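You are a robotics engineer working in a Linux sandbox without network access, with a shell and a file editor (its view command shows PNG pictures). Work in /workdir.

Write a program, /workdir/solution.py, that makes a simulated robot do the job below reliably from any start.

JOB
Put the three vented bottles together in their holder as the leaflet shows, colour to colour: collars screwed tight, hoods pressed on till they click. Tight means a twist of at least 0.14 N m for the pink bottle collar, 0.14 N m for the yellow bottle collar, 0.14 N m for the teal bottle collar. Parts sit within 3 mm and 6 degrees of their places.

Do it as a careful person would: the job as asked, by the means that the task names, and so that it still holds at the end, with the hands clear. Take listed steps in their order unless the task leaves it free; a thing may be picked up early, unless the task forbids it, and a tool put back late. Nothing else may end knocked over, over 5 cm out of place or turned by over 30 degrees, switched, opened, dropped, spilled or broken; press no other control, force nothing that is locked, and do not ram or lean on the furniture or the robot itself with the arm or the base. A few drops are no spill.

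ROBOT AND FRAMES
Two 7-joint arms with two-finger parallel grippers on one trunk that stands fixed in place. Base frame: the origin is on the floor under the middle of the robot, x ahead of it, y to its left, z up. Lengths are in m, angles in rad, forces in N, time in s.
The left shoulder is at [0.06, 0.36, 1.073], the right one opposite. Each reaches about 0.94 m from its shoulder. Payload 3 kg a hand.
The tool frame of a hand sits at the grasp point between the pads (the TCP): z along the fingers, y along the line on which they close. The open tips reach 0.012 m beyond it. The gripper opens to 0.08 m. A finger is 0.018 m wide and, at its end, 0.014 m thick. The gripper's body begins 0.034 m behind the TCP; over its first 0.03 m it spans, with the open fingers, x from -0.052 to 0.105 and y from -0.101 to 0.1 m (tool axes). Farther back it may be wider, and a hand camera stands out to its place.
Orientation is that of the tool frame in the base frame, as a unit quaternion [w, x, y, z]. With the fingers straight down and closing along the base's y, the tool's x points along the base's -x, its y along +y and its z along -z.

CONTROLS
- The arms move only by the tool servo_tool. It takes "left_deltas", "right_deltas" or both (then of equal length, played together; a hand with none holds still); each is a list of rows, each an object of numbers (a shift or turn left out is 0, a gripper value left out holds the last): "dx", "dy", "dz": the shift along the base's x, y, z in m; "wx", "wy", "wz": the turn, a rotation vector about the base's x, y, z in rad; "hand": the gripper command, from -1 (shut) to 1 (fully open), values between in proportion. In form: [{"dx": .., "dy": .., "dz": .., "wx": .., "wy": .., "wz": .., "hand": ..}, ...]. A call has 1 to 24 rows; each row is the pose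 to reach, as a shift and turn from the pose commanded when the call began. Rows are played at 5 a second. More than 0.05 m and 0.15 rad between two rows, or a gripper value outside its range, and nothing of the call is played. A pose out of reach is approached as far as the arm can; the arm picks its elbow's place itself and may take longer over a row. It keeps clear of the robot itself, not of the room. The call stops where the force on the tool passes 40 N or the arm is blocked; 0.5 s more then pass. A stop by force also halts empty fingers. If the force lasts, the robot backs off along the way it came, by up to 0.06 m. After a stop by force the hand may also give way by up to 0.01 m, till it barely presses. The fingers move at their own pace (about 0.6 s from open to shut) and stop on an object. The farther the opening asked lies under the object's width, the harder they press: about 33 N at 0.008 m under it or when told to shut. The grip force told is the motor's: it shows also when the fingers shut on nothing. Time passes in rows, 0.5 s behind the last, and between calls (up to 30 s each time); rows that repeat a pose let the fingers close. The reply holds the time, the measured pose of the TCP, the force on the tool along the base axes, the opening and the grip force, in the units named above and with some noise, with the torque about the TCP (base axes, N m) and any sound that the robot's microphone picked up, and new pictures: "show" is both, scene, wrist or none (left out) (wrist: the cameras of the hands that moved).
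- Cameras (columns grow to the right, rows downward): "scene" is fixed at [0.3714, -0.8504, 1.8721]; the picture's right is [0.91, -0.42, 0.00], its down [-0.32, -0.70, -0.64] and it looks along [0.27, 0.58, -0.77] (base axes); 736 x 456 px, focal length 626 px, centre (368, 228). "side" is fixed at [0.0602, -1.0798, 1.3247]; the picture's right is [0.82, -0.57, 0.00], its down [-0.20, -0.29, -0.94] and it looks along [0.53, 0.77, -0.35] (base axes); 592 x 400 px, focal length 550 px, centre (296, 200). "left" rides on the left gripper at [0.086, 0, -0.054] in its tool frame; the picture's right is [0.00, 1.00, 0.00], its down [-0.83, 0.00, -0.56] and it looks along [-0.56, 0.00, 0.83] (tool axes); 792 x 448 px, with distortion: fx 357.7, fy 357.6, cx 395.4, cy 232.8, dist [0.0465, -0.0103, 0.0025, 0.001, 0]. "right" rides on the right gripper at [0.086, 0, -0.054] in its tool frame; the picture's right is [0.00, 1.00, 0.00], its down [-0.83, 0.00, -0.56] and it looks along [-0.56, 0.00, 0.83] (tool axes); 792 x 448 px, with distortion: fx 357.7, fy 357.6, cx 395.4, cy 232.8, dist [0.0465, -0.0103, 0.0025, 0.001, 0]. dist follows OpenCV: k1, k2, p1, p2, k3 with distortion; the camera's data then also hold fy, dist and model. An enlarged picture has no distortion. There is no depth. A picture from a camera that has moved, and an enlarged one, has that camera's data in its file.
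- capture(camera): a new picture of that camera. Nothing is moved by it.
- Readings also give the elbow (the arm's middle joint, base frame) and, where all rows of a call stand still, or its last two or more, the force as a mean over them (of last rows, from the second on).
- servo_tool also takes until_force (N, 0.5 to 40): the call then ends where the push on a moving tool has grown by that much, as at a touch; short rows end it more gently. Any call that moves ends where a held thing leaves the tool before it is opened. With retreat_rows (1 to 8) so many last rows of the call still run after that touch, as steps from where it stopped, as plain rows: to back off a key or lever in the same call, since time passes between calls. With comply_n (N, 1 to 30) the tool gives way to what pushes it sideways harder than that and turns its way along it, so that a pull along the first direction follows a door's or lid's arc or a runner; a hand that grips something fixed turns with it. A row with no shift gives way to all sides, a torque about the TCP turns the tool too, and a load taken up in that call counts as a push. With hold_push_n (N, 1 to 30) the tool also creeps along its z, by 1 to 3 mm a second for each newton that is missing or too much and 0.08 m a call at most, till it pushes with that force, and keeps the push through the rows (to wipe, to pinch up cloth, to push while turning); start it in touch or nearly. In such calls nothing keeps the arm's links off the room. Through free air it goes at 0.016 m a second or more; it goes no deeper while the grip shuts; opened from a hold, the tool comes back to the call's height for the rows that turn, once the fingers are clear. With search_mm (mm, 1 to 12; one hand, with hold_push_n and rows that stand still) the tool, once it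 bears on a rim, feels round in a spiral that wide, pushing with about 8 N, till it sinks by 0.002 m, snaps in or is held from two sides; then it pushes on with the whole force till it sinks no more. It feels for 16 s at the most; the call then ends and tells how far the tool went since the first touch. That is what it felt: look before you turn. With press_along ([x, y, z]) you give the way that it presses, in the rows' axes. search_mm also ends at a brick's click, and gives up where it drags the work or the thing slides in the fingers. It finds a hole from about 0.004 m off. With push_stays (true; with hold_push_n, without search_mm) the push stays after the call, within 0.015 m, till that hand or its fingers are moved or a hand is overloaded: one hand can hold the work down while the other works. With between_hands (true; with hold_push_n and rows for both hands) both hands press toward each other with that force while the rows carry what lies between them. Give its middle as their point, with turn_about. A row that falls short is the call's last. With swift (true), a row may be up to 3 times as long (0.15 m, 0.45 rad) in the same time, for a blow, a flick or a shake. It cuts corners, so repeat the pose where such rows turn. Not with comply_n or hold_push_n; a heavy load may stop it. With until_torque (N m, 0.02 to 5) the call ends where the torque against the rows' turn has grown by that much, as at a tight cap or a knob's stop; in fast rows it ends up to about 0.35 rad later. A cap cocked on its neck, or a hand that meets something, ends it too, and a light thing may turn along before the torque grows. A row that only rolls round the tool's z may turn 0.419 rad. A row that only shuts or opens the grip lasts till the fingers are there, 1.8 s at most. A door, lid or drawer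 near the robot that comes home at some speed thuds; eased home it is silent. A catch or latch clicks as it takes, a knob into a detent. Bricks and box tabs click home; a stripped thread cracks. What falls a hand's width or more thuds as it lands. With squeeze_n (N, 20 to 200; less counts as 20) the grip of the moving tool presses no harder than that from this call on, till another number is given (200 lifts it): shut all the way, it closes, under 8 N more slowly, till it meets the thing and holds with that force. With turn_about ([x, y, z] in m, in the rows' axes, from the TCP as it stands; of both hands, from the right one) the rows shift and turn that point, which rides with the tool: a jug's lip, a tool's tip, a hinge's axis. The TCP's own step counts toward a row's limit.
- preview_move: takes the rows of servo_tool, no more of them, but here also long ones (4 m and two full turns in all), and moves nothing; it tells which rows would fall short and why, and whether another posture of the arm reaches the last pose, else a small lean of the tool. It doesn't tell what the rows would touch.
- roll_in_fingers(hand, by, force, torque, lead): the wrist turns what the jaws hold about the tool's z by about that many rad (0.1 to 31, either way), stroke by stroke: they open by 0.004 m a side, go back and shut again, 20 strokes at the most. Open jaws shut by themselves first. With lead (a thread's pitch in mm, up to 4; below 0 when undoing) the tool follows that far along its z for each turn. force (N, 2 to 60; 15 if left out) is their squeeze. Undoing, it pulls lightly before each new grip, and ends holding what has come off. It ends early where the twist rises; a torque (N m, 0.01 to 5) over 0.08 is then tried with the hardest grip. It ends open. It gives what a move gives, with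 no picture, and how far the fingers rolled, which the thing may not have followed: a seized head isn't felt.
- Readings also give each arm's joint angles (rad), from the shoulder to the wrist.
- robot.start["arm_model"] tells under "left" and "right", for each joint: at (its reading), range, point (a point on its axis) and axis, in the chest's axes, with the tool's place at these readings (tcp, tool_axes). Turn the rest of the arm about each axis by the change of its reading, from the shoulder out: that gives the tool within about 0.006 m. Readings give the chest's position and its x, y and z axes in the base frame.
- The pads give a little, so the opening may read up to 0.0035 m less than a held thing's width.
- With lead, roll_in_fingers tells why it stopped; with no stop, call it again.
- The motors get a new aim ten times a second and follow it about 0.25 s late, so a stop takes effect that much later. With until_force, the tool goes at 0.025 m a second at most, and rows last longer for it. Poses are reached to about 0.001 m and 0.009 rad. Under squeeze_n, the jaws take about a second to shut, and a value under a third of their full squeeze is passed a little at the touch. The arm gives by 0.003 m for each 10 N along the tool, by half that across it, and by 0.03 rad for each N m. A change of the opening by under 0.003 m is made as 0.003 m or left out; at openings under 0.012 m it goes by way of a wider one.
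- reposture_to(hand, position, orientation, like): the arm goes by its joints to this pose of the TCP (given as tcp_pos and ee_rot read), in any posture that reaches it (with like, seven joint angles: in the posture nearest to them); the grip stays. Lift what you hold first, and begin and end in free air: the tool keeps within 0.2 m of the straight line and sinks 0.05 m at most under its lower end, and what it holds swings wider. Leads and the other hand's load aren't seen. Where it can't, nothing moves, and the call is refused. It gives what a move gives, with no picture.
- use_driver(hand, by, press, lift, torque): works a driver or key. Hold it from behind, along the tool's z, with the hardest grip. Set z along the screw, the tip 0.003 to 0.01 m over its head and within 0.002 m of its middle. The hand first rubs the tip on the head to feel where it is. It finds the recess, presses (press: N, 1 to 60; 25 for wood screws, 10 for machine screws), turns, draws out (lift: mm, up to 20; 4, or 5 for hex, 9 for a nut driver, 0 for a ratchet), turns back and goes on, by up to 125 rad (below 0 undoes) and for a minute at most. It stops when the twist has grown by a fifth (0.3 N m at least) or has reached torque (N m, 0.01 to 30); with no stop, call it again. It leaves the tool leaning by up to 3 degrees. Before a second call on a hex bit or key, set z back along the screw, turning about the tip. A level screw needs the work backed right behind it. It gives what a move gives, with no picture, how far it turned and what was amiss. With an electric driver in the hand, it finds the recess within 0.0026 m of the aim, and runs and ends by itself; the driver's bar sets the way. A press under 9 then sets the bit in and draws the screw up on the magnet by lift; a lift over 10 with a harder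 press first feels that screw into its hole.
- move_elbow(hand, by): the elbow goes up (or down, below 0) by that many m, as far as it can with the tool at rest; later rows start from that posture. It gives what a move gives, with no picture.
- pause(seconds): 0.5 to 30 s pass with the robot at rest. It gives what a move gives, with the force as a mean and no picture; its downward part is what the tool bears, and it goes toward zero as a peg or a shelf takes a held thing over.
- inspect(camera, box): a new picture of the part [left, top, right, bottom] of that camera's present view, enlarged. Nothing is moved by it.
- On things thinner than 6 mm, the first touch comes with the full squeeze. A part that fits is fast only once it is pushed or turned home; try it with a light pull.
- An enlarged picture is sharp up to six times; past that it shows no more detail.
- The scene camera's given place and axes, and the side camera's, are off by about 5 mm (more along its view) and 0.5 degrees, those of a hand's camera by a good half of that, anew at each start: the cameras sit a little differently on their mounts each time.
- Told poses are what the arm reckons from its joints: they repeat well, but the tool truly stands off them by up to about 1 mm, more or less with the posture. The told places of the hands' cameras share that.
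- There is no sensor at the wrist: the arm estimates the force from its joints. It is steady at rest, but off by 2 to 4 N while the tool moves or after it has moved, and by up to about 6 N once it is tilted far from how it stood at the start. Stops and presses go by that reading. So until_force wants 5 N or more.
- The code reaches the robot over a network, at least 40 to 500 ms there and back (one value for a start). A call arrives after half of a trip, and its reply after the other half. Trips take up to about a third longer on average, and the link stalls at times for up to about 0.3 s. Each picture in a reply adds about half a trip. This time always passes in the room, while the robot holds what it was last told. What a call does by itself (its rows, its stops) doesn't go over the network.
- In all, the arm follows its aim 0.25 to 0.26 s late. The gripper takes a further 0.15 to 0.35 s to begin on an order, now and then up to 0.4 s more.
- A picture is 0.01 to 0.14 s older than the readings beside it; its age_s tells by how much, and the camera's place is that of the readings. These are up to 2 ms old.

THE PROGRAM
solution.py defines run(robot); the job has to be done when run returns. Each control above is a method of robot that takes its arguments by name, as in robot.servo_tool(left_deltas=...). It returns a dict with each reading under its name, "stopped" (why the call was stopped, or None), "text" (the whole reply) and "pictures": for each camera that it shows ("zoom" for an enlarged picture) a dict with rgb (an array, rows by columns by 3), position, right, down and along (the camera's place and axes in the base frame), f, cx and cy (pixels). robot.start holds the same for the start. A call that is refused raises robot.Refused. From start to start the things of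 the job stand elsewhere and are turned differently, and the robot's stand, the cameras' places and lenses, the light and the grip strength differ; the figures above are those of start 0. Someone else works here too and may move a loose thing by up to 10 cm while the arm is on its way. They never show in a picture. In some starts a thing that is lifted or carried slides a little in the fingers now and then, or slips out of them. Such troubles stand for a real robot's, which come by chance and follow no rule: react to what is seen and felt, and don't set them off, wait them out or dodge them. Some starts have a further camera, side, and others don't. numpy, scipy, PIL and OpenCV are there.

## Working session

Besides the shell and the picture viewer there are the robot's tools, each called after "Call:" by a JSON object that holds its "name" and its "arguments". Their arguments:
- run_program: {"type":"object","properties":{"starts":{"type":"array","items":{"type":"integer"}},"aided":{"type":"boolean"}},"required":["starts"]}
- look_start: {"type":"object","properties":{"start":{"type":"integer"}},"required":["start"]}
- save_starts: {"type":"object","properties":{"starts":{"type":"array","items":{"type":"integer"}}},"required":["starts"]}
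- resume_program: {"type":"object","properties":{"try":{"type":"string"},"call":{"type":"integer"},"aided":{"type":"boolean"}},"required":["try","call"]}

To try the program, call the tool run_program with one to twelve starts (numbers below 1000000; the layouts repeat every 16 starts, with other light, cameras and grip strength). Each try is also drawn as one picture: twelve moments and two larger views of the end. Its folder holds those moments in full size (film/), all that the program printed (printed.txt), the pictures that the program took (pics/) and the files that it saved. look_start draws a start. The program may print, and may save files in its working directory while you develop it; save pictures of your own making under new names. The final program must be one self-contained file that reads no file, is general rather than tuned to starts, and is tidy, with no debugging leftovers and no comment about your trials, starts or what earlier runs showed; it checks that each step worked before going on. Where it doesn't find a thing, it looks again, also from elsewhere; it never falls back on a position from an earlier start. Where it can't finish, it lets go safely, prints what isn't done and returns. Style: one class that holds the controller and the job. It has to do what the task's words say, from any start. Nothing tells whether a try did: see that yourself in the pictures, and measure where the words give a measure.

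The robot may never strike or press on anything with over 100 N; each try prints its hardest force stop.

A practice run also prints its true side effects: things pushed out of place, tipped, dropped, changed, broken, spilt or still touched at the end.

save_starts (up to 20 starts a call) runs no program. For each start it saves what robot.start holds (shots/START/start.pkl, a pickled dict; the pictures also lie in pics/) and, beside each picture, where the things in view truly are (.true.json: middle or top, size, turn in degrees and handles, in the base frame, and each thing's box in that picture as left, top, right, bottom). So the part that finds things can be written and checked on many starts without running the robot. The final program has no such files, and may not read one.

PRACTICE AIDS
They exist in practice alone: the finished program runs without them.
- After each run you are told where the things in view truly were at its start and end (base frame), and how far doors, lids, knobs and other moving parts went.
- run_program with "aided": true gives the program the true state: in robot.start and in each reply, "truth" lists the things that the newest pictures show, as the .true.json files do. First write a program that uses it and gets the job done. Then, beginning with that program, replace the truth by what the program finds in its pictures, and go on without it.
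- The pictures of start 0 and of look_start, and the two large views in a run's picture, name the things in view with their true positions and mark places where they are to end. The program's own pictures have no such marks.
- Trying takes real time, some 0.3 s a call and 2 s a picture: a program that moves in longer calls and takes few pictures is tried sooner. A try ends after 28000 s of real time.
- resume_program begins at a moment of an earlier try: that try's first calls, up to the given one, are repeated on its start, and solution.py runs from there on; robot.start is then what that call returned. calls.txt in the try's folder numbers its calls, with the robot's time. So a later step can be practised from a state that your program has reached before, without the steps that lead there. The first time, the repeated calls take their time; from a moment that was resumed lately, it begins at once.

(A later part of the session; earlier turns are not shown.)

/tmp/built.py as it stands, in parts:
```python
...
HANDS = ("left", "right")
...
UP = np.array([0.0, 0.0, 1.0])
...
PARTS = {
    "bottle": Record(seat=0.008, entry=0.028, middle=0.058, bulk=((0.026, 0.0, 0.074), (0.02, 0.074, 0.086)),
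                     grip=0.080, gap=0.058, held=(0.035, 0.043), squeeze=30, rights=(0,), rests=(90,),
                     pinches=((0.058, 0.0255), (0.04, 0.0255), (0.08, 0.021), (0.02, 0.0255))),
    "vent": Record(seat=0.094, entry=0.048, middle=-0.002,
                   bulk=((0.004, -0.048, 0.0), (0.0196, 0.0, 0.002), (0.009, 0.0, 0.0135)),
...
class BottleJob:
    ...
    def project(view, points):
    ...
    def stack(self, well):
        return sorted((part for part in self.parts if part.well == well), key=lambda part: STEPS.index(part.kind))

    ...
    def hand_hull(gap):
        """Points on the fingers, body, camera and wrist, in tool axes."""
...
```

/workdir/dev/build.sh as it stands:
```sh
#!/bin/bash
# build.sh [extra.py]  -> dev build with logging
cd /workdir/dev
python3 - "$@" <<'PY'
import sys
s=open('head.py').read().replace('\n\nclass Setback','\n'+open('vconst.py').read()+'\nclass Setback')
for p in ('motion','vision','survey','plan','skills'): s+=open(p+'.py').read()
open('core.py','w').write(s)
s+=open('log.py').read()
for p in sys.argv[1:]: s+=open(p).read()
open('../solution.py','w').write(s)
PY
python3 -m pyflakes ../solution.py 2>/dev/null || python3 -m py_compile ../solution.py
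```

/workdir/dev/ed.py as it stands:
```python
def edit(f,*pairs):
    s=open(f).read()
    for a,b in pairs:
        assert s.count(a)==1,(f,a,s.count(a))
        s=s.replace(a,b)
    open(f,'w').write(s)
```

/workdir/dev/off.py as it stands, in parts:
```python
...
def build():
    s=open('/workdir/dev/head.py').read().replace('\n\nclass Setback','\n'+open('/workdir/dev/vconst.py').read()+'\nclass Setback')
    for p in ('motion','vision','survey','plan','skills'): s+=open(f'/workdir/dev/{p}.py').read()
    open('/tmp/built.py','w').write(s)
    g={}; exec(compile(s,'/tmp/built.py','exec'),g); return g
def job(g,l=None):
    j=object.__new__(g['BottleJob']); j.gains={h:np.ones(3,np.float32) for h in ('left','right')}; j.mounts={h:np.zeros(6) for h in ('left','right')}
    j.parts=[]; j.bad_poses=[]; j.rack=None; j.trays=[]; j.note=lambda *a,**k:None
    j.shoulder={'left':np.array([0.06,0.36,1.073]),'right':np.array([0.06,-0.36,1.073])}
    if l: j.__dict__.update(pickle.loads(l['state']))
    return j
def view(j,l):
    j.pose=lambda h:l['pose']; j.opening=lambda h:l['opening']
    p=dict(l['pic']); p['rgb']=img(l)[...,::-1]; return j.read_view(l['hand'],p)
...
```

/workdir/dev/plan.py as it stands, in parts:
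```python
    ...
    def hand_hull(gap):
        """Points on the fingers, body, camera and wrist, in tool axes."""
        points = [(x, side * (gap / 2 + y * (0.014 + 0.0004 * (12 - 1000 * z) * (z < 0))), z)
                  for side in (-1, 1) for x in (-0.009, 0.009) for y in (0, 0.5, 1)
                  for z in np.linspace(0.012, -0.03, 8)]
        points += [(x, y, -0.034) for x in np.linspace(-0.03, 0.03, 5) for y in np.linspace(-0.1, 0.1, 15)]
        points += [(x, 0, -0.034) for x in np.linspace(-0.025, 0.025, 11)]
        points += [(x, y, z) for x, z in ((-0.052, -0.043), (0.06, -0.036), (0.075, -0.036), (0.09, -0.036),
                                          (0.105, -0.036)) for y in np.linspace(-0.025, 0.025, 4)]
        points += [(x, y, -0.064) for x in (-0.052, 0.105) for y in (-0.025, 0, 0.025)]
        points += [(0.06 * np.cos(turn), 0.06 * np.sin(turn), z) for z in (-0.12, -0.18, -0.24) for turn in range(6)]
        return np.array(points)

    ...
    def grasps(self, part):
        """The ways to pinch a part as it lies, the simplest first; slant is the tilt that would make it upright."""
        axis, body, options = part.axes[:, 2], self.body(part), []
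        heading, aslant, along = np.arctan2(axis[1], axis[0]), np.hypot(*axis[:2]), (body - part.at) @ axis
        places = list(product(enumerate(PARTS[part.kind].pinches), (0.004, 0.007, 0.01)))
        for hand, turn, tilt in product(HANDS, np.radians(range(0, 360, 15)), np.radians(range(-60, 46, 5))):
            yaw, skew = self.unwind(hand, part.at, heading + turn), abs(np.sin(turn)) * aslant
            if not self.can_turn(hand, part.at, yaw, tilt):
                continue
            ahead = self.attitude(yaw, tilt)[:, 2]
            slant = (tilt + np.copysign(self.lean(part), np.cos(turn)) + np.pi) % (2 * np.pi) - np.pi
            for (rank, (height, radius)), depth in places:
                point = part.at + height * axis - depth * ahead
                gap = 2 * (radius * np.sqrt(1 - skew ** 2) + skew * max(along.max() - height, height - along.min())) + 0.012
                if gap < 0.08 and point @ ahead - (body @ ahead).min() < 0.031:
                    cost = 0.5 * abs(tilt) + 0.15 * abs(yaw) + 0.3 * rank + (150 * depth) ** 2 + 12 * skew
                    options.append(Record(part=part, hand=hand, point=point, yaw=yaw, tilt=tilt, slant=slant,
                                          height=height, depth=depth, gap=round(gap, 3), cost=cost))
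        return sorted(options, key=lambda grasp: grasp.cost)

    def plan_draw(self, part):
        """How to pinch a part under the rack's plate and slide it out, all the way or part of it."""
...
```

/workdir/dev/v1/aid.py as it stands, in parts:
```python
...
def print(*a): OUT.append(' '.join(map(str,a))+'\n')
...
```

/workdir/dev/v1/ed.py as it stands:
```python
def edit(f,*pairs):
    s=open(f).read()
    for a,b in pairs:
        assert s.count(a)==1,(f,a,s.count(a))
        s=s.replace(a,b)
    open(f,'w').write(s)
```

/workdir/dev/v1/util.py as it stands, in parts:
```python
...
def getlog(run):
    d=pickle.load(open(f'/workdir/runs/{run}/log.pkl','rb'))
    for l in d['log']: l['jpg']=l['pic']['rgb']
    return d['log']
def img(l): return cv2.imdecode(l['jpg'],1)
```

```bash
cd /workdir/runs; ls -d */ | tr '\n' ' '; grep -h -E "guess|SETBACK" 01[5-9]_*/out.txt 020_*/out.txt | cut -c1-170 | head -70
```

```text
002_start1/ 003_start7/ 004_start7/ 005_start7/ 006_start7/ 007_start7/ 008_start7/ 009_start1/ 010_start10/ 010_start12/ 010_start13/ 010_start2/ 010_start3/ 010_start5/ 011_start3/ 011_start5/ 012_start12/ 013_start0/ 013_start2/ 013_start3/ 013_start5/ 014_start0/ 015_start5/ 016_start3/ 017_start3/ 018_start3/ 019_start3/ 020_start17/ 020_start20/ 020_start22/ 020_start23/ 020_start24/ 020_start25/ 020_start26/ 020_start27/ 021_start0/ 021_start1/ 021_start2/ 021_start3/ [344] guess d(-0.2 -0.4 0.0) lean0.000 det1.00 s0.79/1.00 err(-1.4 -1.1 0.0) tt0 ok=True at=[ 0.6868 -0.1268  0.744 ]
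[420] guess d(0.1 0.0 0.2) lean0.000 det1.00 s0.92/1.00 err(-1.5 -0.7 0.0) tt0 ok=True at=[ 0.6855 -0.1657  0.7438]
[455] guess d(-0.2 -0.2 0.1) lean0.000 det1.00 s0.91/1.00 err(-1.6 -0.5 0.0) tt0 ok=True at=[ 0.6856 -0.1653  0.7439]
[493] guess d(-0.3 -0.1 0.2) lean0.000 det1.00 s0.87/0.97 err(-0.7 -0.0 0.0) tt0 ok=True at=[ 0.6916 -0.1579  0.7438]
[344] guess d(-0.1 0.5 -0.2) lean0.000 det1.00 s0.77/1.00 err(-1.3 -1.1 0.0) tt0 ok=True at=[ 0.6868 -0.1277  0.7442]
[386] guess d(-0.1 -0.0 0.0) lean0.000 det1.00 s0.66/1.00 err(-1.4 -0.6 0.0) tt0 ok=True at=[ 0.6907 -0.1256  0.744 ]
[440] guess d(-0.2 -0.1 0.0) lean0.000 det1.00 s0.87/0.86 err(-1.5 -0.4 0.0) tt0 ok=True at=[ 0.6927 -0.1523  0.744 ]
[475] guess d(-0.3 -0.1 0.1) lean0.000 det1.00 s0.83/0.86 err(-1.6 -0.7 0.0) tt0 ok=True at=[ 0.6927 -0.1526  0.7439]
[511] guess d(-0.2 0.0 0.1) lean0.000 det1.00 s0.87/0.86 err(-1.3 -0.7 0.0) tt0 ok=True at=[ 0.6929 -0.1527  0.7439]
[364] guess d(0.3 0.1 0.0) lean0.000 det1.00 s0.80/0.92 err(-1.5 -0.7 0.0) tt0 ok=True at=[ 0.6863 -0.1118  0.744 ]
SETBACK the jaws missed it
[404] guess d(-0.3 -0.2 0.1) lean0.000 det1.00 s0.84/0.81 err(-1.6 0.8 0.0) tt0 ok=True at=[ 0.6847 -0.101   0.7439]
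SETBACK no hand reaches it under the rack
SETBACK no hand reaches it under the rack
[364] guess d(-0.3 -1.4 0.2) lean0.000 det1.00 s0.78/1.00 err(-1.1 -0.1 0.0) tt0 ok=True at=[ 0.6872 -0.1027  0.7438]
[379] SETBACK why=the arm fell short
[400] SETBACK why=the arm fell short
[432] SETBACK why=the arm fell short
[457] SETBACK why=the arm fell short
[487] SETBACK why=the arm fell short
[514] SETBACK why=the arm fell short
[554] SETBACK why=the arm fell short
[580] SETBACK why=the arm fell short
[697] SETBACK why=the arm fell short
[724] SETBACK why=the arm fell short
[749] SETBACK why=the arm fell short
[862] SETBACK why=the arm fell short
[889] SETBACK why=the arm fell short
[915] SETBACK why=the arm fell short
[942] SETBACK why=the arm fell short
[977] SETBACK why=the arm fell short
[1009] SETBACK why=the arm fell short
[1038] SETBACK why=the arm fell short
[383] SETBACK why=the arm fell short
[404] SETBACK why=the arm fell short
[434] SETBACK why=the arm fell short
[461] SETBACK why=the arm fell short
[490] SETBACK why=the arm fell short
[516] SETBACK why=the arm fell short
[544] SETBACK why=the arm fell short
[581] SETBACK why=the arm fell short
[620] SETBACK why=the arm fell short
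[736] SETBACK why=the arm fell short
[761] SETBACK why=the arm fell short
[788] SETBACK why=the arm fell short
[897] SETBACK why=the arm fell short
[924] SETBACK why=the arm fell short
[949] SETBACK why=the arm fell short
[82] SETBACK why=stopped in row 4 (left hand): the held thing left the tool; the commanded pose is now the 
[89] guess d(-0.1 -0.0 0.1) lean0.000 det1.00 s0.72/1.00 err(0.8 0.7 0.0) tt0 ok=True at=[0.6439 0.2478 0.7439]
[142] SETBACK why=stopped in row 5 (left hand): the held thing left the tool; the commanded pose is now the 
[148] guess d(0.6 -1.1 0.9) lean1.552 det1.00 s0.90/1.00 err(-11.2 29.7 -0.8) tt90 ok=True at=[0.6723 0.3827 0.7676]
[153] guess d(-0.4 0.4 1.0) lean1.560 det1.00 s0.93/1.00 err(-10.9 29.8 -1.2) tt90 ok=True at=[0.6732 0.3811 0.7674]
[157] guess d(-1.4 0.7 1.4) lean1.558 det1.00 s0.88/1.00 err(-0.0 1.5 -0.5) tt90 ok=True at=[0.7176 0.2729 0.7676]
[161] guess d(-0.6 0.1 1.4) lean1.552 det1.00 s0.92/1.00 err(-0.0 1.8 -0.2) tt90 ok=True at=[0.7172 0.274  0.7675]
[299] SETBACK why=the arm fell short
[332] SETBACK why=the arm fell short
[380] SETBACK why=the arm fell short
[424] SETBACK why=stopped in row 8 (right hand): the force on the tool changed by as much as was asked; the 
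[432] guess d(-0.1 0.0 0.2) lean0.000 det1.00 s0.88/1.00 err(0.3 1.4 -0.2) tt0 ok=True at=[ 0.7294 -0.3736  0.7438]
[485] SETBACK why=the arm fell short
[518] SETBACK why=the arm fell short
[610] SETBACK why=it is not where it was
[621] guess d(0.1 -0.2 -0.3) lean0.000 det1.00 s0.92/1.00 err(0.6 0.7 0.0) tt0 ok=True at=[0.7406 0.3638 0.7443]
[664] SETBACK why=it does not go down
[676] guess d(1.1 0.1 -3.4) lean0.000 det1.00 s1.00/1.00 err(0.5 0.9 0.0) tt0 ok=True at=[0.5534 0.0097 0.7434]
[244] SETBACK why=it is not where it was
[257] guess d(-0.1 0.1 0.1) lean0.000 det1.00 s0.80/1.00 err(-0.3 1.7 0.0) tt0 ok=True at=[ 0.5638 -0.2004  0.7439]
[326] SETBACK why=stopped in row 4 (right hand): the force on the tool changed by as much as was asked; the 
[337] guess d(-0.0 0.1 -0.0) lean0.000 det1.00 s0.85/0.83 err(0.3 0.2 0.0) tt0 ok=True at=[ 0.5673 -0.2349  0.744 ]
```

```bash
cd /workdir/dev; cat > movers.py <<'EOF'
from off import *
import glob,os,sys
for d in sorted(glob.glob('../runs/0*')):
    if len(sys.argv)>1 and os.path.basename(d)[:3]<sys.argv[1]: continue
    if not os.path.exists(d+'/log.pkl'): continue
    try: L=getlog(os.path.basename(d))
    except Exception as e: continue
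    last={}; rack=None
    for l in L:
        try: st=pickle.loads(l['state']); rack=st['rack'] or rack
        except Exception: pass
        for t in l.get('truth') or []:
            n=t['name']; c=np.array(t['centre'])
            if n in last and np.linalg.norm((c-last[n])[:2])>0.03 and abs(c[2]-last[n][2])<0.008 and c[2]<0.86 and t.get('tilt',0)<5:
                r=((c-rack.at)@rack.axes).round(3) if rack else None
                print(os.path.basename(d),round(l['clock']),n,last[n].round(3),(c-last[n]).round(3),'rack',r)
            last[n]=c
EOF
python3 movers.py 2>&1 | cut -c1-150 | head -70
```

```text
009_start1 3 blue vent tube [ 0.667 -0.112  0.78 ] [0.085 0.    0.   ] rack None
009_start1 3 latex teat [ 0.667 -0.187  0.761] [0.085 0.    0.   ] rack None
009_start1 3 blue vent tube [ 0.752 -0.112  0.78 ] [0.085 0.    0.   ] rack None
009_start1 3 latex teat [ 0.752 -0.187  0.761] [0.085 0.    0.   ] rack None
009_start1 5 blue vent tube [ 0.837 -0.112  0.78 ] [-0.17  0.    0.  ] rack None
009_start1 5 latex teat [ 0.837 -0.187  0.761] [-0.17  0.    0.  ] rack None
009_start1 5 blue vent tube [ 0.667 -0.112  0.78 ] [0.085 0.    0.   ] rack None
009_start1 5 latex teat [ 0.667 -0.187  0.761] [0.085 0.    0.   ] rack None
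009_start1 5 blue vent tube [ 0.752 -0.112  0.78 ] [0.085 0.    0.   ] rack None
009_start1 5 latex teat [ 0.752 -0.187  0.761] [0.085 0.    0.   ] rack None
009_start1 7 blue vent tube [ 0.837 -0.112  0.78 ] [-0.17  0.    0.  ] rack None
009_start1 7 latex teat [ 0.837 -0.187  0.761] [-0.17  0.    0.  ] rack None
009_start1 7 blue vent tube [ 0.667 -0.112  0.78 ] [0.085 0.    0.   ] rack None
009_start1 7 latex teat [ 0.667 -0.187  0.761] [0.085 0.    0.   ] rack None
009_start1 7 blue vent tube [ 0.752 -0.112  0.78 ] [0.085 0.    0.   ] rack None
009_start1 7 latex teat [ 0.752 -0.187  0.761] [0.085 0.    0.   ] rack None
009_start1 8 blue vent tube [ 0.837 -0.112  0.78 ] [-0.17  0.    0.  ] rack None
009_start1 8 latex teat [ 0.837 -0.187  0.761] [-0.17  0.    0.  ] rack None
009_start1 8 blue vent tube [ 0.667 -0.112  0.78 ] [0.085 0.    0.   ] rack None
009_start1 8 latex teat [ 0.667 -0.187  0.761] [0.085 0.    0.   ] rack None
009_start1 8 blue vent tube [ 0.752 -0.112  0.78 ] [0.085 0.    0.   ] rack None
009_start1 8 latex teat [ 0.752 -0.187  0.761] [0.085 0.    0.   ] rack None
009_start1 12 blue vent tube [ 0.837 -0.112  0.78 ] [-0.17  0.    0.  ] rack None
009_start1 12 latex teat [ 0.837 -0.187  0.761] [-0.17  0.    0.  ] rack None
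009_start1 12 blue vent tube [ 0.667 -0.112  0.78 ] [0.085 0.    0.   ] rack None
009_start1 12 latex teat [ 0.667 -0.187  0.761] [0.085 0.    0.   ] rack None
009_start1 12 blue vent tube [ 0.752 -0.112  0.78 ] [0.085 0.    0.   ] rack None
009_start1 12 latex teat [ 0.752 -0.187  0.761] [0.085 0.    0.   ] rack None
009_start1 17 blue vent tube [ 0.837 -0.112  0.78 ] [-0.17  0.    0.  ] rack None
009_start1 17 latex teat [ 0.837 -0.187  0.761] [-0.17  0.    0.  ] rack None
009_start1 17 blue vent tube [ 0.667 -0.112  0.78 ] [0.085 0.    0.   ] rack None
009_start1 17 latex teat [ 0.667 -0.187  0.761] [0.085 0.    0.   ] rack None
009_start1 17 blue vent tube [ 0.752 -0.112  0.78 ] [0.085 0.    0.   ] rack None
009_start1 17 latex teat [ 0.752 -0.187  0.761] [0.085 0.    0.   ] rack None
009_start1 21 blue vent tube [ 0.837 -0.112  0.78 ] [-0.17  0.    0.  ] rack None
009_start1 21 latex teat [ 0.837 -0.187  0.761] [-0.17  0.    0.  ] rack None
009_start1 21 blue vent tube [ 0.667 -0.112  0.78 ] [0.085 0.    0.   ] rack None
009_start1 21 latex teat [ 0.667 -0.187  0.761] [0.085 0.    0.   ] rack None
009_start1 21 blue vent tube [ 0.752 -0.112  0.78 ] [0.085 0.    0.   ] rack None
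009_start1 21 latex teat [ 0.752 -0.187  0.761] [0.085 0.    0.   ] rack None
009_start1 24 blue vent tube [ 0.837 -0.112  0.78 ] [-0.17  0.    0.  ] rack None
009_start1 24 latex teat [ 0.837 -0.187  0.761] [-0.17  0.    0.  ] rack None
009_start1 24 blue vent tube [ 0.667 -0.112  0.78 ] [0.085 0.    0.   ] rack None
009_start1 24 latex teat [ 0.667 -0.187  0.761] [0.085 0.    0.   ] rack None
009_start1 24 blue vent tube [ 0.752 -0.112  0.78 ] [0.085 0.    0.   ] rack None
009_start1 24 latex teat [ 0.752 -0.187  0.761] [0.085 0.    0.   ] rack None
009_start1 29 blue vent tube [ 0.837 -0.112  0.78 ] [-0.17  0.    0.  ] rack None
009_start1 29 latex teat [ 0.837 -0.187  0.761] [-0.17  0.    0.  ] rack None
009_start1 29 blue vent tube [ 0.667 -0.112  0.78 ] [0.085 0.    0.   ] rack None
009_start1 29 latex teat [ 0.667 -0.187  0.761] [0.085 0.    0.   ] rack None
009_start1 29 blue vent tube [ 0.752 -0.112  0.78 ] [0.085 0.    0.   ] rack None
009_start1 29 latex teat [ 0.752 -0.187  0.761] [0.085 0.    0.   ] rack None
009_start1 31 blue vent tube [ 0.837 -0.112  0.78 ] [-0.17  0.    0.  ] rack None
009_start1 31 latex teat [ 0.837 -0.187  0.761] [-0.17  0.    0.  ] rack None
009_start1 31 blue vent tube [ 0.667 -0.112  0.78 ] [0.085 0.    0.   ] rack None
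009_start1 31 latex teat [ 0.667 -0.187  0.761] [0.085 0.    0.   ] rack None
009_start1 31 blue vent tube [ 0.752 -0.112  0.78 ] [0.085 0.    0.   ] rack None
009_start1 31 latex teat [ 0.752 -0.187  0.761] [0.085 0.    0.   ] rack None
009_start1 34 blue vent tube [ 0.837 -0.112  0.78 ] [-0.17  0.    0.  ] rack None
009_start1 34 latex teat [ 0.837 -0.187  0.761] [-0.17  0.    0.  ] rack None
009_start1 34 blue vent tube [ 0.667 -0.112  0.78 ] [0.085 0.    0.   ] rack None
009_start1 34 latex teat [ 0.667 -0.187  0.761] [0.085 0.    0.   ] rack None
009_start1 34 blue vent tube [ 0.752 -0.112  0.78 ] [0.085 0.    0.   ] rack None
009_start1 34 latex teat [ 0.752 -0.187  0.761] [0.085 0.    0.   ] rack None
009_start1 36 blue vent tube [ 0.837 -0.112  0.78 ] [-0.17  0.    0.  ] rack None
009_start1 36 latex teat [ 0.837 -0.187  0.761] [-0.17  0.    0.  ] rack None
009_start1 36 blue vent tube [ 0.667 -0.112  0.78 ] [0.085 0.    0.   ] rack None
009_start1 36 latex teat [ 0.667 -0.187  0.761] [0.085 0.    0.   ] rack None
009_start1 36 blue vent tube [ 0.752 -0.112  0.78 ] [0.085 0.    0.   ] rack None
009_start1 36 latex teat [ 0.752 -0.187  0.761] [0.085 0.    0.   ] rack None
```

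```bash
cd /workdir/dev; cat > movers.py <<'EOF'
from off import *
import glob,os,sys
Z={'vented':0.787,'vent tube':0.78,'teat':0.761,'collar':0.7548,'hood':0.762}
for d in sorted(glob.glob('../runs/0*')):
    b=os.path.basename(d)
    if b[:3]<sys.argv[1] or b[:3]=='021' or not os.path.exists(d+'/log.pkl'): continue
    try: L=getlog(b)
    except Exception as e: continue
    seen=[]; rack=None; n_out=0
    for l in L:
        try: st=pickle.loads(l['state']); rack=st['rack'] or rack
        except Exception: pass
        for t in l.get('truth') or []:
            n=t['name']; c=np.array(t['centre']); k=[k for k in Z if k in n]
            if not k or 'holder' in n or 'tray' in n or abs(c[2]-Z[k[0]]+0.002)>0.004 or t.get('tilt',0)>5: continue
            if all(np.linalg.norm(c-o)>0.02 for m,o in seen if m==n):
                if l['clock']>75 and n_out<3:
                    o=min((o for m,o in seen if m==n),key=lambda o:np.linalg.norm(c-o),default=c); n_out+=1
                    print(b,round(l['clock']),n,c.round(3),(c-o).round(3),'rack',((c-rack.at)@rack.axes).round(3)[:2] if rack else None)
                seen.append((n,c))
EOF
python3 movers.py 009 2>&1 | cut -c1-150 | head -50
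```

```text
009_start1 542 pink bottle collar [0.658 0.034 0.751] [-0.179  0.299 -0.004] rack None
010_start12 225 latex teat [ 0.737 -0.22   0.761] [-0.029  0.038  0.   ] rack None
010_start2 284 latex teat [ 0.658 -0.163  0.761] [0.027 0.06  0.   ] rack None
010_start3 120 pink vented bottle [0.685 0.373 0.787] [0.004 0.02  0.   ] rack None
012_start12 322 latex teat [0.587 0.003 0.757] [-0.009  0.261 -0.004] rack [-0.093  0.186]
012_start12 631 pink bottle collar [0.587 0.003 0.751] [-0.179  0.339 -0.004] rack [-0.093  0.186]
013_start0 118 teal vented bottle [0.717 0.291 0.787] [0.05  0.008 0.   ] rack [-0.017  0.481]
013_start0 142 teal vented bottle [0.656 0.003 0.783] [-0.011 -0.28  -0.004] rack [-0.094  0.196]
013_start0 302 latex teat [0.658 0.001 0.757] [-0.024  0.268 -0.004] rack [-0.092  0.194]
013_start2 306 latex teat [0.615 0.01  0.757] [-0.016  0.233 -0.004] rack [-0.1    0.158]
013_start2 652 pink bottle collar [0.616 0.015 0.751] [-0.185  0.316 -0.004] rack [-0.099  0.163]
013_start3 334 latex teat [ 0.688 -0.126  0.761] [0.007 0.061 0.   ] rack [ 0.009 -0.014]
016_start3 334 latex teat [ 0.688 -0.126  0.761] [0. 0. 0.] rack [-0.009  0.014]
016_start3 334 pink bottle collar [ 0.766 -0.265  0.755] [0. 0. 0.] rack [-0.087  0.153]
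016_start3 334 pink bottle hood [0.766 0.446 0.762] [0. 0. 0.] rack [-0.088 -0.558]
017_start3 334 latex teat [ 0.688 -0.126  0.761] [0. 0. 0.] rack [-0.009  0.014]
017_start3 334 pink bottle collar [ 0.766 -0.265  0.755] [0. 0. 0.] rack [-0.087  0.153]
017_start3 334 pink bottle hood [0.766 0.446 0.762] [0. 0. 0.] rack [-0.088 -0.558]
018_start3 343 latex teat [ 0.688 -0.126  0.761] [0. 0. 0.] rack [-0.009  0.014]
018_start3 343 pink bottle collar [ 0.766 -0.265  0.755] [0. 0. 0.] rack [-0.087  0.153]
018_start3 343 pink bottle hood [0.766 0.446 0.762] [0. 0. 0.] rack [-0.088 -0.558]
019_start3 342 latex teat [ 0.688 -0.126  0.761] [0. 0. 0.] rack [-0.009  0.014]
019_start3 342 pink bottle collar [ 0.766 -0.265  0.755] [0. 0. 0.] rack [-0.087  0.153]
019_start3 342 pink bottle hood [0.766 0.446 0.762] [0. 0. 0.] rack [-0.088 -0.558]
020_start17 295 latex teat [0.657 0.033 0.757] [-0.01   0.22  -0.004] rack [ 0.095 -0.146]
020_start17 645 yellow bottle collar [0.654 0.029 0.751] [-0.013  0.294 -0.004] rack [ 0.098 -0.142]
020_start17 812 pink bottle collar [0.655 0.039 0.751] [-0.182  0.304 -0.004] rack [ 0.097 -0.152]
020_start20 303 latex teat [0.658 0.033 0.757] [-0.009  0.22  -0.004] rack [ 0.092 -0.146]
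020_start20 685 yellow bottle collar [0.658 0.033 0.751] [-0.009  0.298 -0.004] rack [ 0.092 -0.146]
020_start20 847 pink bottle collar [0.659 0.034 0.751] [-0.178  0.299 -0.004] rack [ 0.091 -0.147]
020_start22 146 pink bottle hood [0.74  0.363 0.762] [0.009 0.023 0.   ] rack [-0.094 -0.581]
020_start22 639 yellow bottle hood [0.55  0.355 0.762] [-0.096  0.015  0.   ] rack [ 0.104 -0.575]
020_start22 674 pink bottle hood [0.554 0.009 0.758] [-0.177 -0.331 -0.004] rack [ 0.095 -0.229]
020_start25 244 latex teat [ 0.582 -0.222  0.761] [-0.028  0.036  0.   ] rack [0.028 0.039]
020_start25 249 latex teat [ 0.564 -0.202  0.761] [-0.018  0.02   0.   ] rack [0.046 0.019]
020_start25 356 latex teat [ 0.569 -0.25   0.761] [-0.013 -0.028  0.   ] rack [0.035 0.054]
020_start26 295 latex teat [ 0.667 -0.011  0.757] [ 0.     0.318 -0.004] rack [ 0.083 -0.243]
020_start26 772 teal bottle hood [0.656 0.053 0.758] [-0.019 -0.254 -0.004] rack [ 0.1   -0.313]
020_start26 781 teal bottle hood [ 0.619 -0.003  0.758] [-0.037 -0.056  0.   ] rack [ 0.136 -0.257]
```

```bash
cd /workdir/dev; cat show.py; python3 - <<'EOF'
from off import *
L=getlog('020_start25')
for i,l in enumerate(L):
    if 240<l['clock']<360: print(i,round(l['clock']),l['stack'][-3:])
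EOF
python3 show.py 020_start25 248 300 2
```

```text
# show.py RUN t0 t1 [cols] : sheet of the pictures between two clock times
import sys; from off import *
L=getlog(sys.argv[1]); t0,t1=float(sys.argv[2]),float(sys.argv[3]); ims=[]
for i,l in enumerate(L):
    if t0<=l['clock']<=t1:
        im=img(l); cv2.putText(im,f"{i} t{l['clock']:.0f} {l['hand']} {' '.join(l['stack'][-3:-1])}",(5,22),0,0.7,(0,0,255),2); ims.append(im)
cols=int(sys.argv[4]) if len(sys.argv)>4 else 2
sheet(ims,cols,'/tmp/s.png',(1584//max(cols,2),896//max(cols,2))); print(len(ims))
52 243 ['carry', 'pick', 'view_from']
53 244 ['carry', 'pick', 'view_from']
54 249 ['relocate', 'search_views', 'view_of']
55 255 ['search_views', 'view_under_rack', 'view_of']
56 257 ['confirm', 'view_under_rack', 'view_of']
57 262 ['carry', 'pick', 'view_from']
58 264 ['carry', 'pick', 'view_from']
59 270 ['advance', 'carry', 'pick']
60 275 ['carry', 'put', 'view_from']
61 281 ['run', 'advance', 'carry']
62 299 ['run', 'advance', 'draw_out']
63 312 ['run', 'advance', 'draw_out']
64 322 ['carry', 'pick', 'view_from']
65 323 ['carry', 'pick', 'view_from']
66 332 ['relocate', 'search_views', 'view_of']
67 337 ['confirm', 'view_under_rack', 'view_of']
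68 356 ['run', 'advance', 'draw_out']
69 359 ['carry', 'pick', 'view_from']
9
```

View /tmp/s.png

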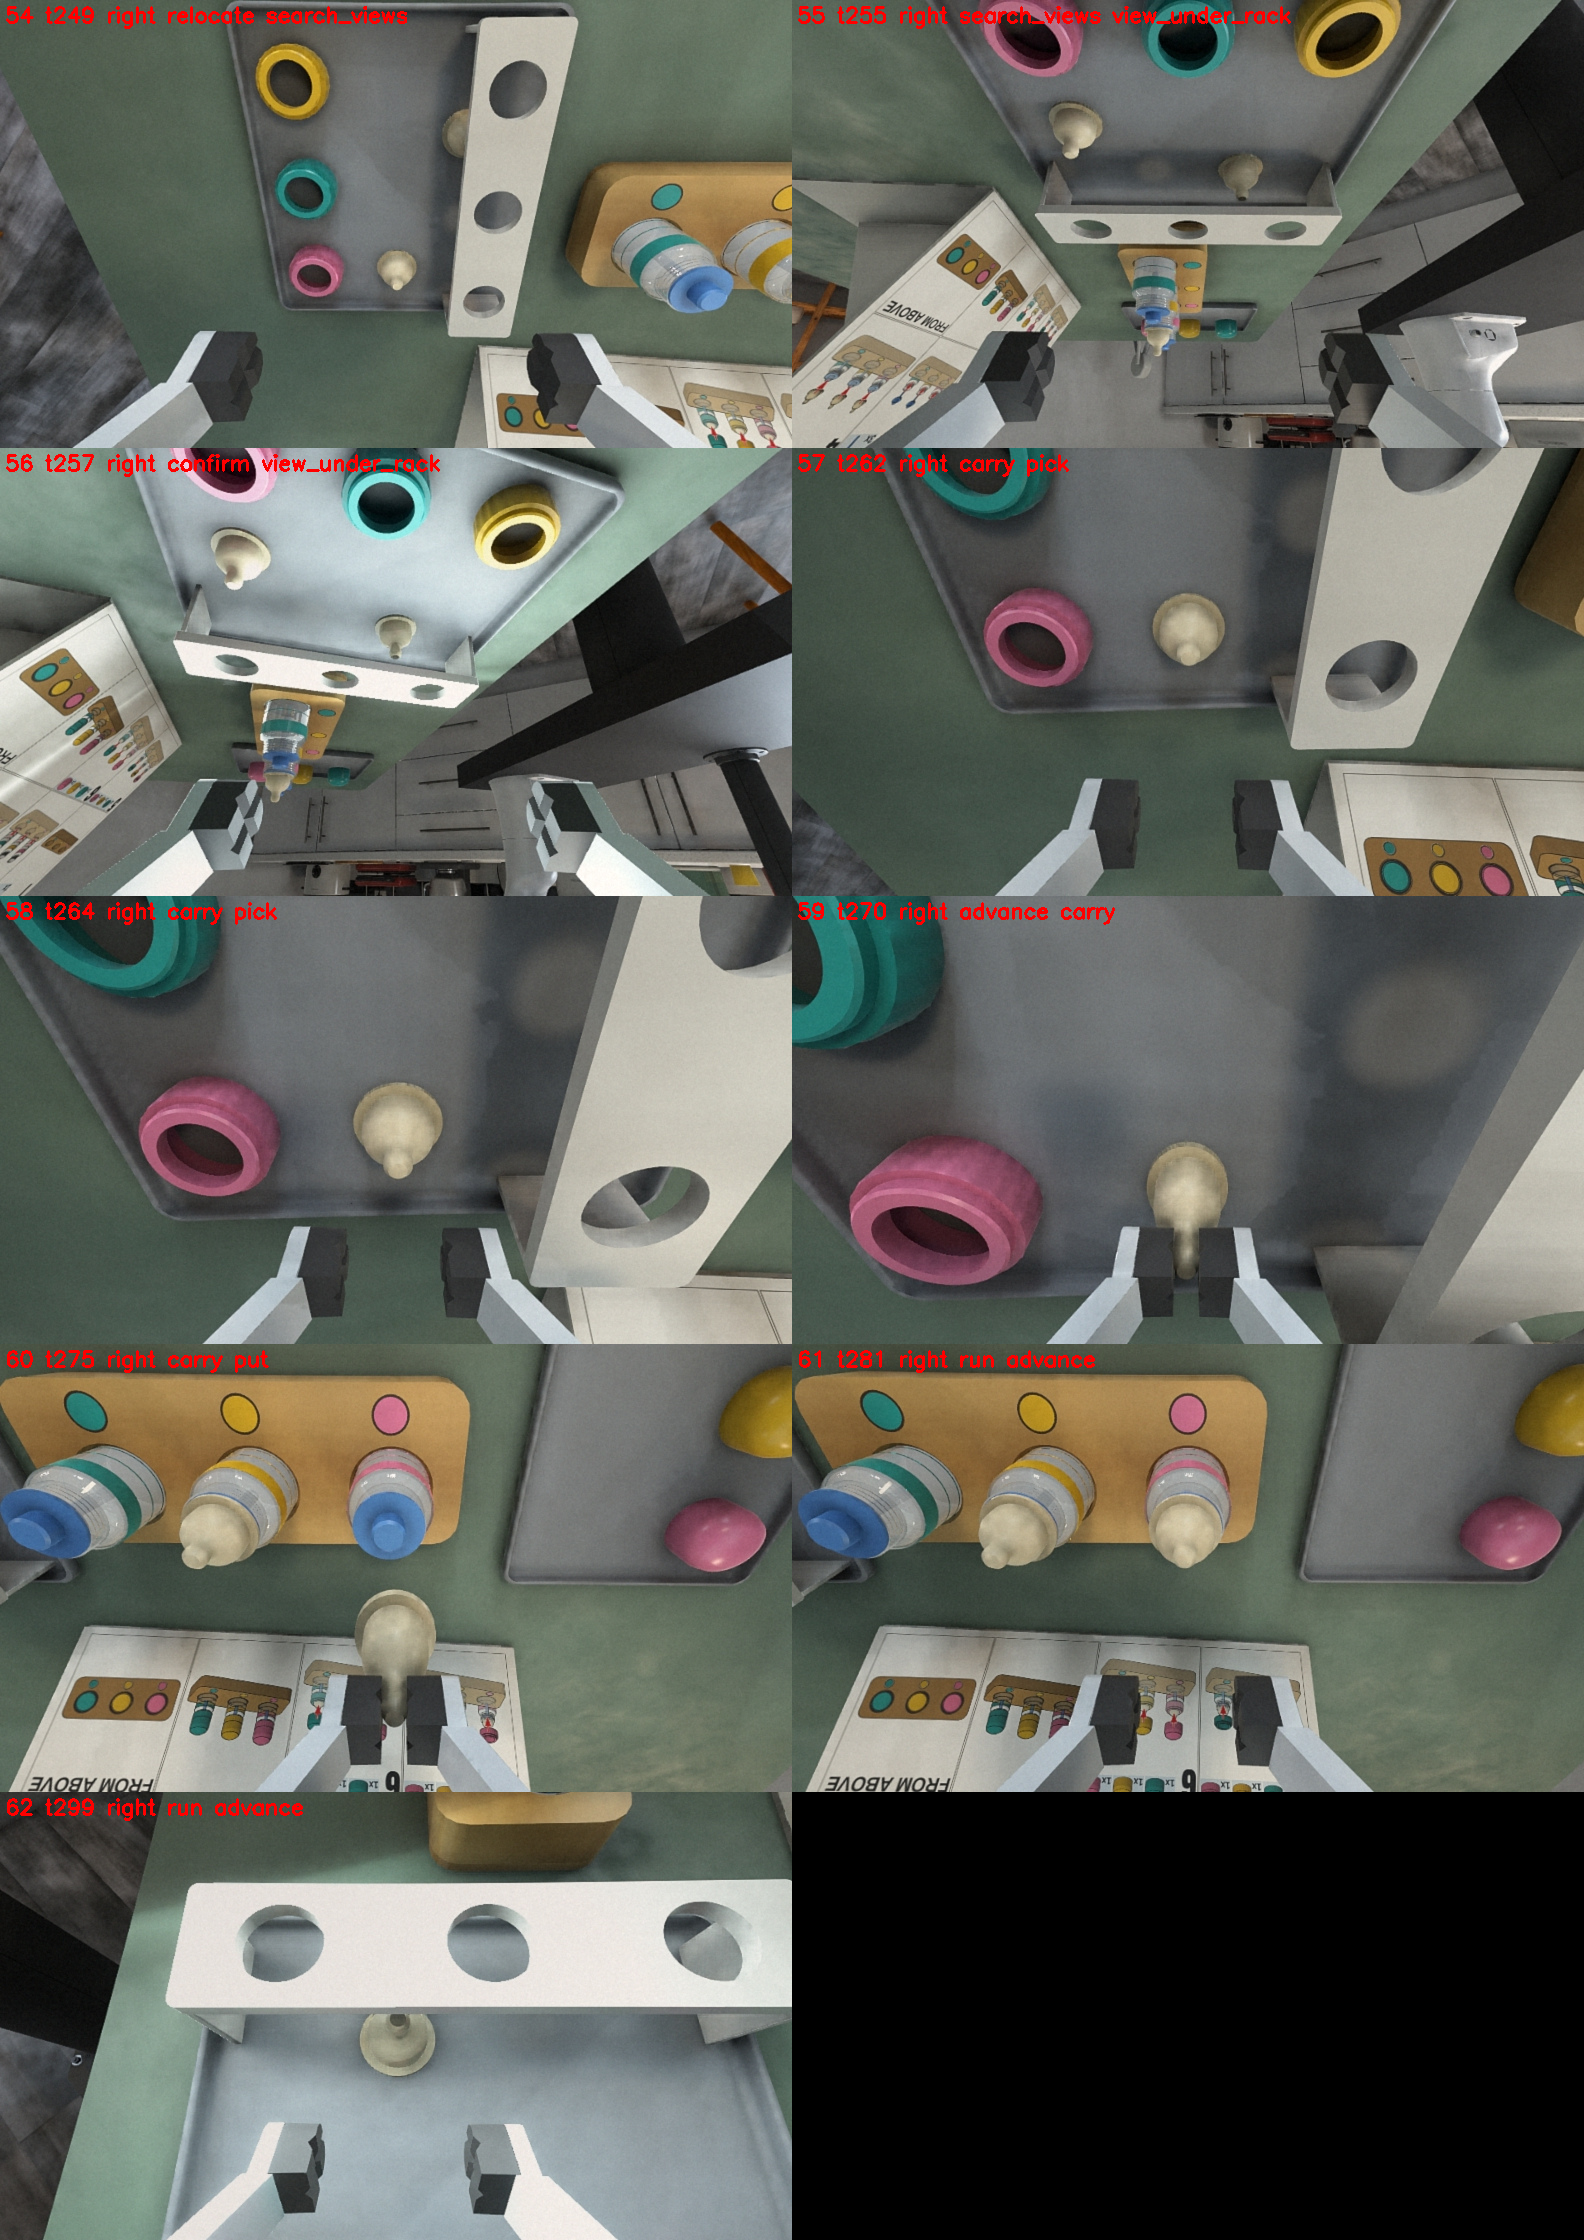

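```bash
cd /workdir/dev; python3 - <<'EOF'
from ed import edit
edit('plan.py',
('''        heading, aslant, along = np.arctan2(axis[1], axis[0]), np.hypot(*axis[:2]), (body - part.at) @ axis
        places = list(product(enumerate(PARTS[part.kind].pinches), (0.004, 0.007, 0.01)))
        for hand, turn, tilt in product(HANDS, np.radians(range(0, 360, 15)), np.radians(range(-60, 46, 5))):
''','''        aslant, along = np.hypot(*axis[:2]), (body - part.at) @ axis
        heading = np.arctan2(*(axis if aslant > 0.1 else self.rack.axes[:, 1])[1::-1])
        places = [(rank, height, radius, depth, margin)
                  for rank, (height, radius) in enumerate(PARTS[part.kind].pinches)
                  for depth in np.arange(0.004, 0.0115 + 0.4 * radius, 0.003) for margin in (0.012, 0.007)]
        for hand, turn, tilt in product(HANDS, np.radians(range(0, 360, 15)), np.radians(range(-65, 46, 5))):
'''),
('''            for (rank, (height, radius)), depth in places:
                point = part.at + height * axis - depth * ahead
                gap = 2 * (radius * np.sqrt(1 - skew ** 2) + skew * max(along.max() - height, height - along.min())) + 0.012
                if gap < 0.08 and point @ ahead - (body @ ahead).min() < 0.031:
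                    cost = 0.5 * abs(tilt) + 0.15 * abs(yaw) + 0.3 * rank + (150 * depth) ** 2 + 12 * skew
''','''            rear, overhang = (body @ ahead).min(), (along.min(), along.max())
            for rank, height, radius, depth, margin in places:
                point = part.at + height * axis - depth * ahead
                gap = margin + 2 * radius * np.sqrt(1 - skew ** 2) + 2 * skew * max(abs(height - end) for end in overhang)
                if gap < 0.08 and point @ ahead - rear < 0.031:
                    cost = (0.5 * abs(tilt) + 0.15 * abs(yaw) + 0.3 * rank + (150 * depth) ** 2 + 12 * skew
                            + 300 * (0.012 - margin))
'''))
EOF
cat > t_draw.py <<'EOF'
from drops import *
g=build(); T=g['TABLE']; UP=g['UP']
l=[l for l in getlog('020_start27') if 'pick' in l['stack']][0]; j=job(g,l)
teat=[p for p in j.parts if p.kind=='teat'][0]
for p in j.parts: p.astray=p.kind=='vent' or (p.kind=='teat' and p is not teat)
for x in map(float,sys.argv[1].split(',')):
    for depth in (0.005,0.012,0.02,0.028,0.036):
        teat.at=j.rack.at+j.rack.axes@(x,0.028-depth,0.004); t0=time.time()
        try: q=j.plan_draw(teat); print('x%.3f'%x,depth,'c%.1f yaw%.2f tilt%.0f h%.3f d%.3f gap%.3f'%(q.cost,q.yaw,np.degrees(q.tilt),q.height,q.depth,q.gap),(q.way*1e3).round(),'%.1fs'%(time.time()-t0))
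        except g['Setback']: print('x%.3f'%x,depth,'none','%.1fs'%(time.time()-t0))
EOF
python3 t_draw.py 0.0,0.065 > /tmp/a.txt & python3 t_draw.py 0.078,0.088 > /tmp/b.txt; wait; cat /tmp/a.txt /tmp/b.txt
```

```text
x0.000 0.005 c3.0 yaw-1.57 tilt-50 h0.023 d0.004 gap0.040 [ -0. -31.   2.] 5.1s
x0.000 0.012 c4.1 yaw-1.57 tilt-50 h0.023 d0.004 gap0.040 [ -0. -38.   2.] 8.5s
x0.000 0.02 c5.9 yaw-1.57 tilt-55 h0.018 d0.007 gap0.044 [ -0. -28.   1.] 12.7s
x0.000 0.028 c12.1 yaw-1.57 tilt-55 h0.018 d0.013 gap0.044 [ -0. -33.   1.] 16.9s
x0.000 0.036 none 17.9s
x0.065 0.005 c3.0 yaw-1.57 tilt-50 h0.023 d0.004 gap0.040 [ -0. -31.   2.] 4.8s
x0.065 0.012 c4.1 yaw-1.57 tilt-50 h0.023 d0.004 gap0.040 [ -0. -38.   2.] 8.2s
x0.065 0.02 c6.4 yaw-1.57 tilt-55 h0.018 d0.007 gap0.044 [ -0. -28.   1.] 12.8s
x0.065 0.028 c11.8 yaw-1.57 tilt-55 h0.018 d0.013 gap0.044 [ -0. -33.   1.] 15.8s
x0.065 0.036 c8.2 yaw1.57 tilt-50 h0.018 d0.007 gap0.044 [ 0. 46. 12.] 13.7s
x0.078 0.005 c3.7 yaw-1.57 tilt-55 h0.031 d0.004 gap0.028 [ -0. -31.   2.] 7.2s
x0.078 0.012 c6.8 yaw-1.57 tilt-60 h0.031 d0.004 gap0.028 [ -0. -23.   1.] 13.4s
x0.078 0.02 none 16.4s
x0.078 0.028 none 16.9s
x0.078 0.036 c18.0 yaw1.31 tilt-60 h0.018 d0.016 gap0.039 [ 0. 28.  7.] 16.9s
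x0.088 0.005 c7.1 yaw-1.57 tilt-55 h0.031 d0.010 gap0.028 [ -0. -19.   1.] 13.5s
x0.088 0.012 none 15.7s
x0.088 0.02 none 14.8s
x0.088 0.028 none 14.9s
x0.088 0.036 none 14.8s
```

```bash
cd /workdir/dev; python3 - <<'EOF'
from off import *
g=build(); L=getlog('020_start25'); l=L[62]; j=job(g,l); v=view(j,l); p,ax=l['pose']; print(l['opening'])
ys=np.arange(-0.075,0.075,0.000125); zs=np.arange(0.02,-0.045,-0.000125)
Y,Z=np.meshgrid(ys,zs); P=p+np.stack([np.full_like(Y,0.009),Y,Z],-1)@ax.T
im=cv2.remap(img(l),(j.project(v,P)-0.5).astype(np.float32),None,cv2.INTER_CUBIC)
px=lambda y,z:(int((y+0.075)/0.000125),int((0.02-z)/0.000125))
for x,y,z in j.hand_hull(l['opening'])[:96]: cv2.circle(im,px(y,z),3,(0,0,255),-1)
for z in (0.01,0,-0.01,-0.02,-0.03): cv2.putText(im,str(z),px(-0.005,z),0,0.5,(255,0,0),1)
cv2.imwrite('/tmp/s.png',im)
EOF
```

```text
0.0421
```

View /tmp/s.png

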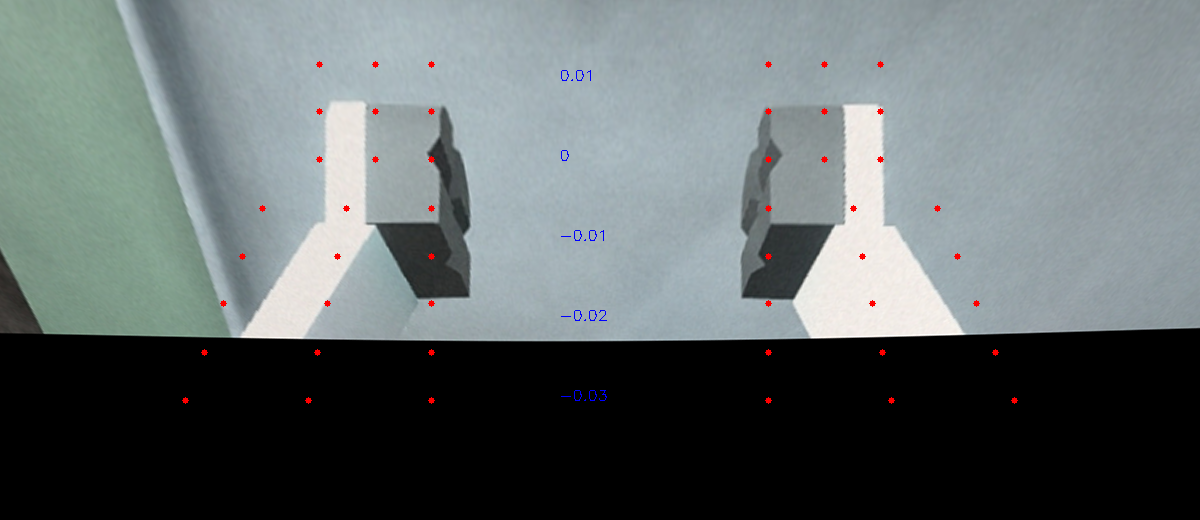

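```bash
cd /workdir/dev; python3 - <<'EOF'
from ed import edit
edit('plan.py',
('''y * (0.014 + 0.0004 * (12 - 1000 * z) * (z < 0))), z)''','''y * (0.014 + 0.75 * max(-0.007 - z, 0))), z)'''))
EOF
python3 t_draw.py 0.078 > /tmp/a.txt & python3 t_draw.py 0.088 > /tmp/b.txt; wait; cat /tmp/a.txt /tmp/b.txt
```

```text
x0.078 0.005 c3.5 yaw-1.57 tilt-55 h0.027 d0.004 gap0.034 [ -0. -31.   2.] 5.6s
x0.078 0.012 c5.1 yaw-1.57 tilt-60 h0.027 d0.004 gap0.034 [ -0. -23.   1.] 9.4s
x0.078 0.02 c10.7 yaw-1.57 tilt-60 h0.023 d0.007 gap0.035 [ -0. -28.   1.] 14.2s
x0.078 0.028 none 14.8s
x0.078 0.036 c11.2 yaw1.57 tilt-55 h0.023 d0.010 gap0.035 [ 0. 46. 12.] 14.6s
x0.088 0.005 c4.4 yaw-1.57 tilt-55 h0.031 d0.004 gap0.028 [ -0. -31.   2.] 7.8s
x0.088 0.012 c8.4 yaw-1.57 tilt-60 h0.031 d0.004 gap0.023 [ -0. -23.   1.] 12.8s
x0.088 0.02 none 14.2s
x0.088 0.028 none 14.9s
x0.088 0.036 none 14.8s
```

```bash
cd /workdir/dev; ./build.sh
```

```text
(no output)
```

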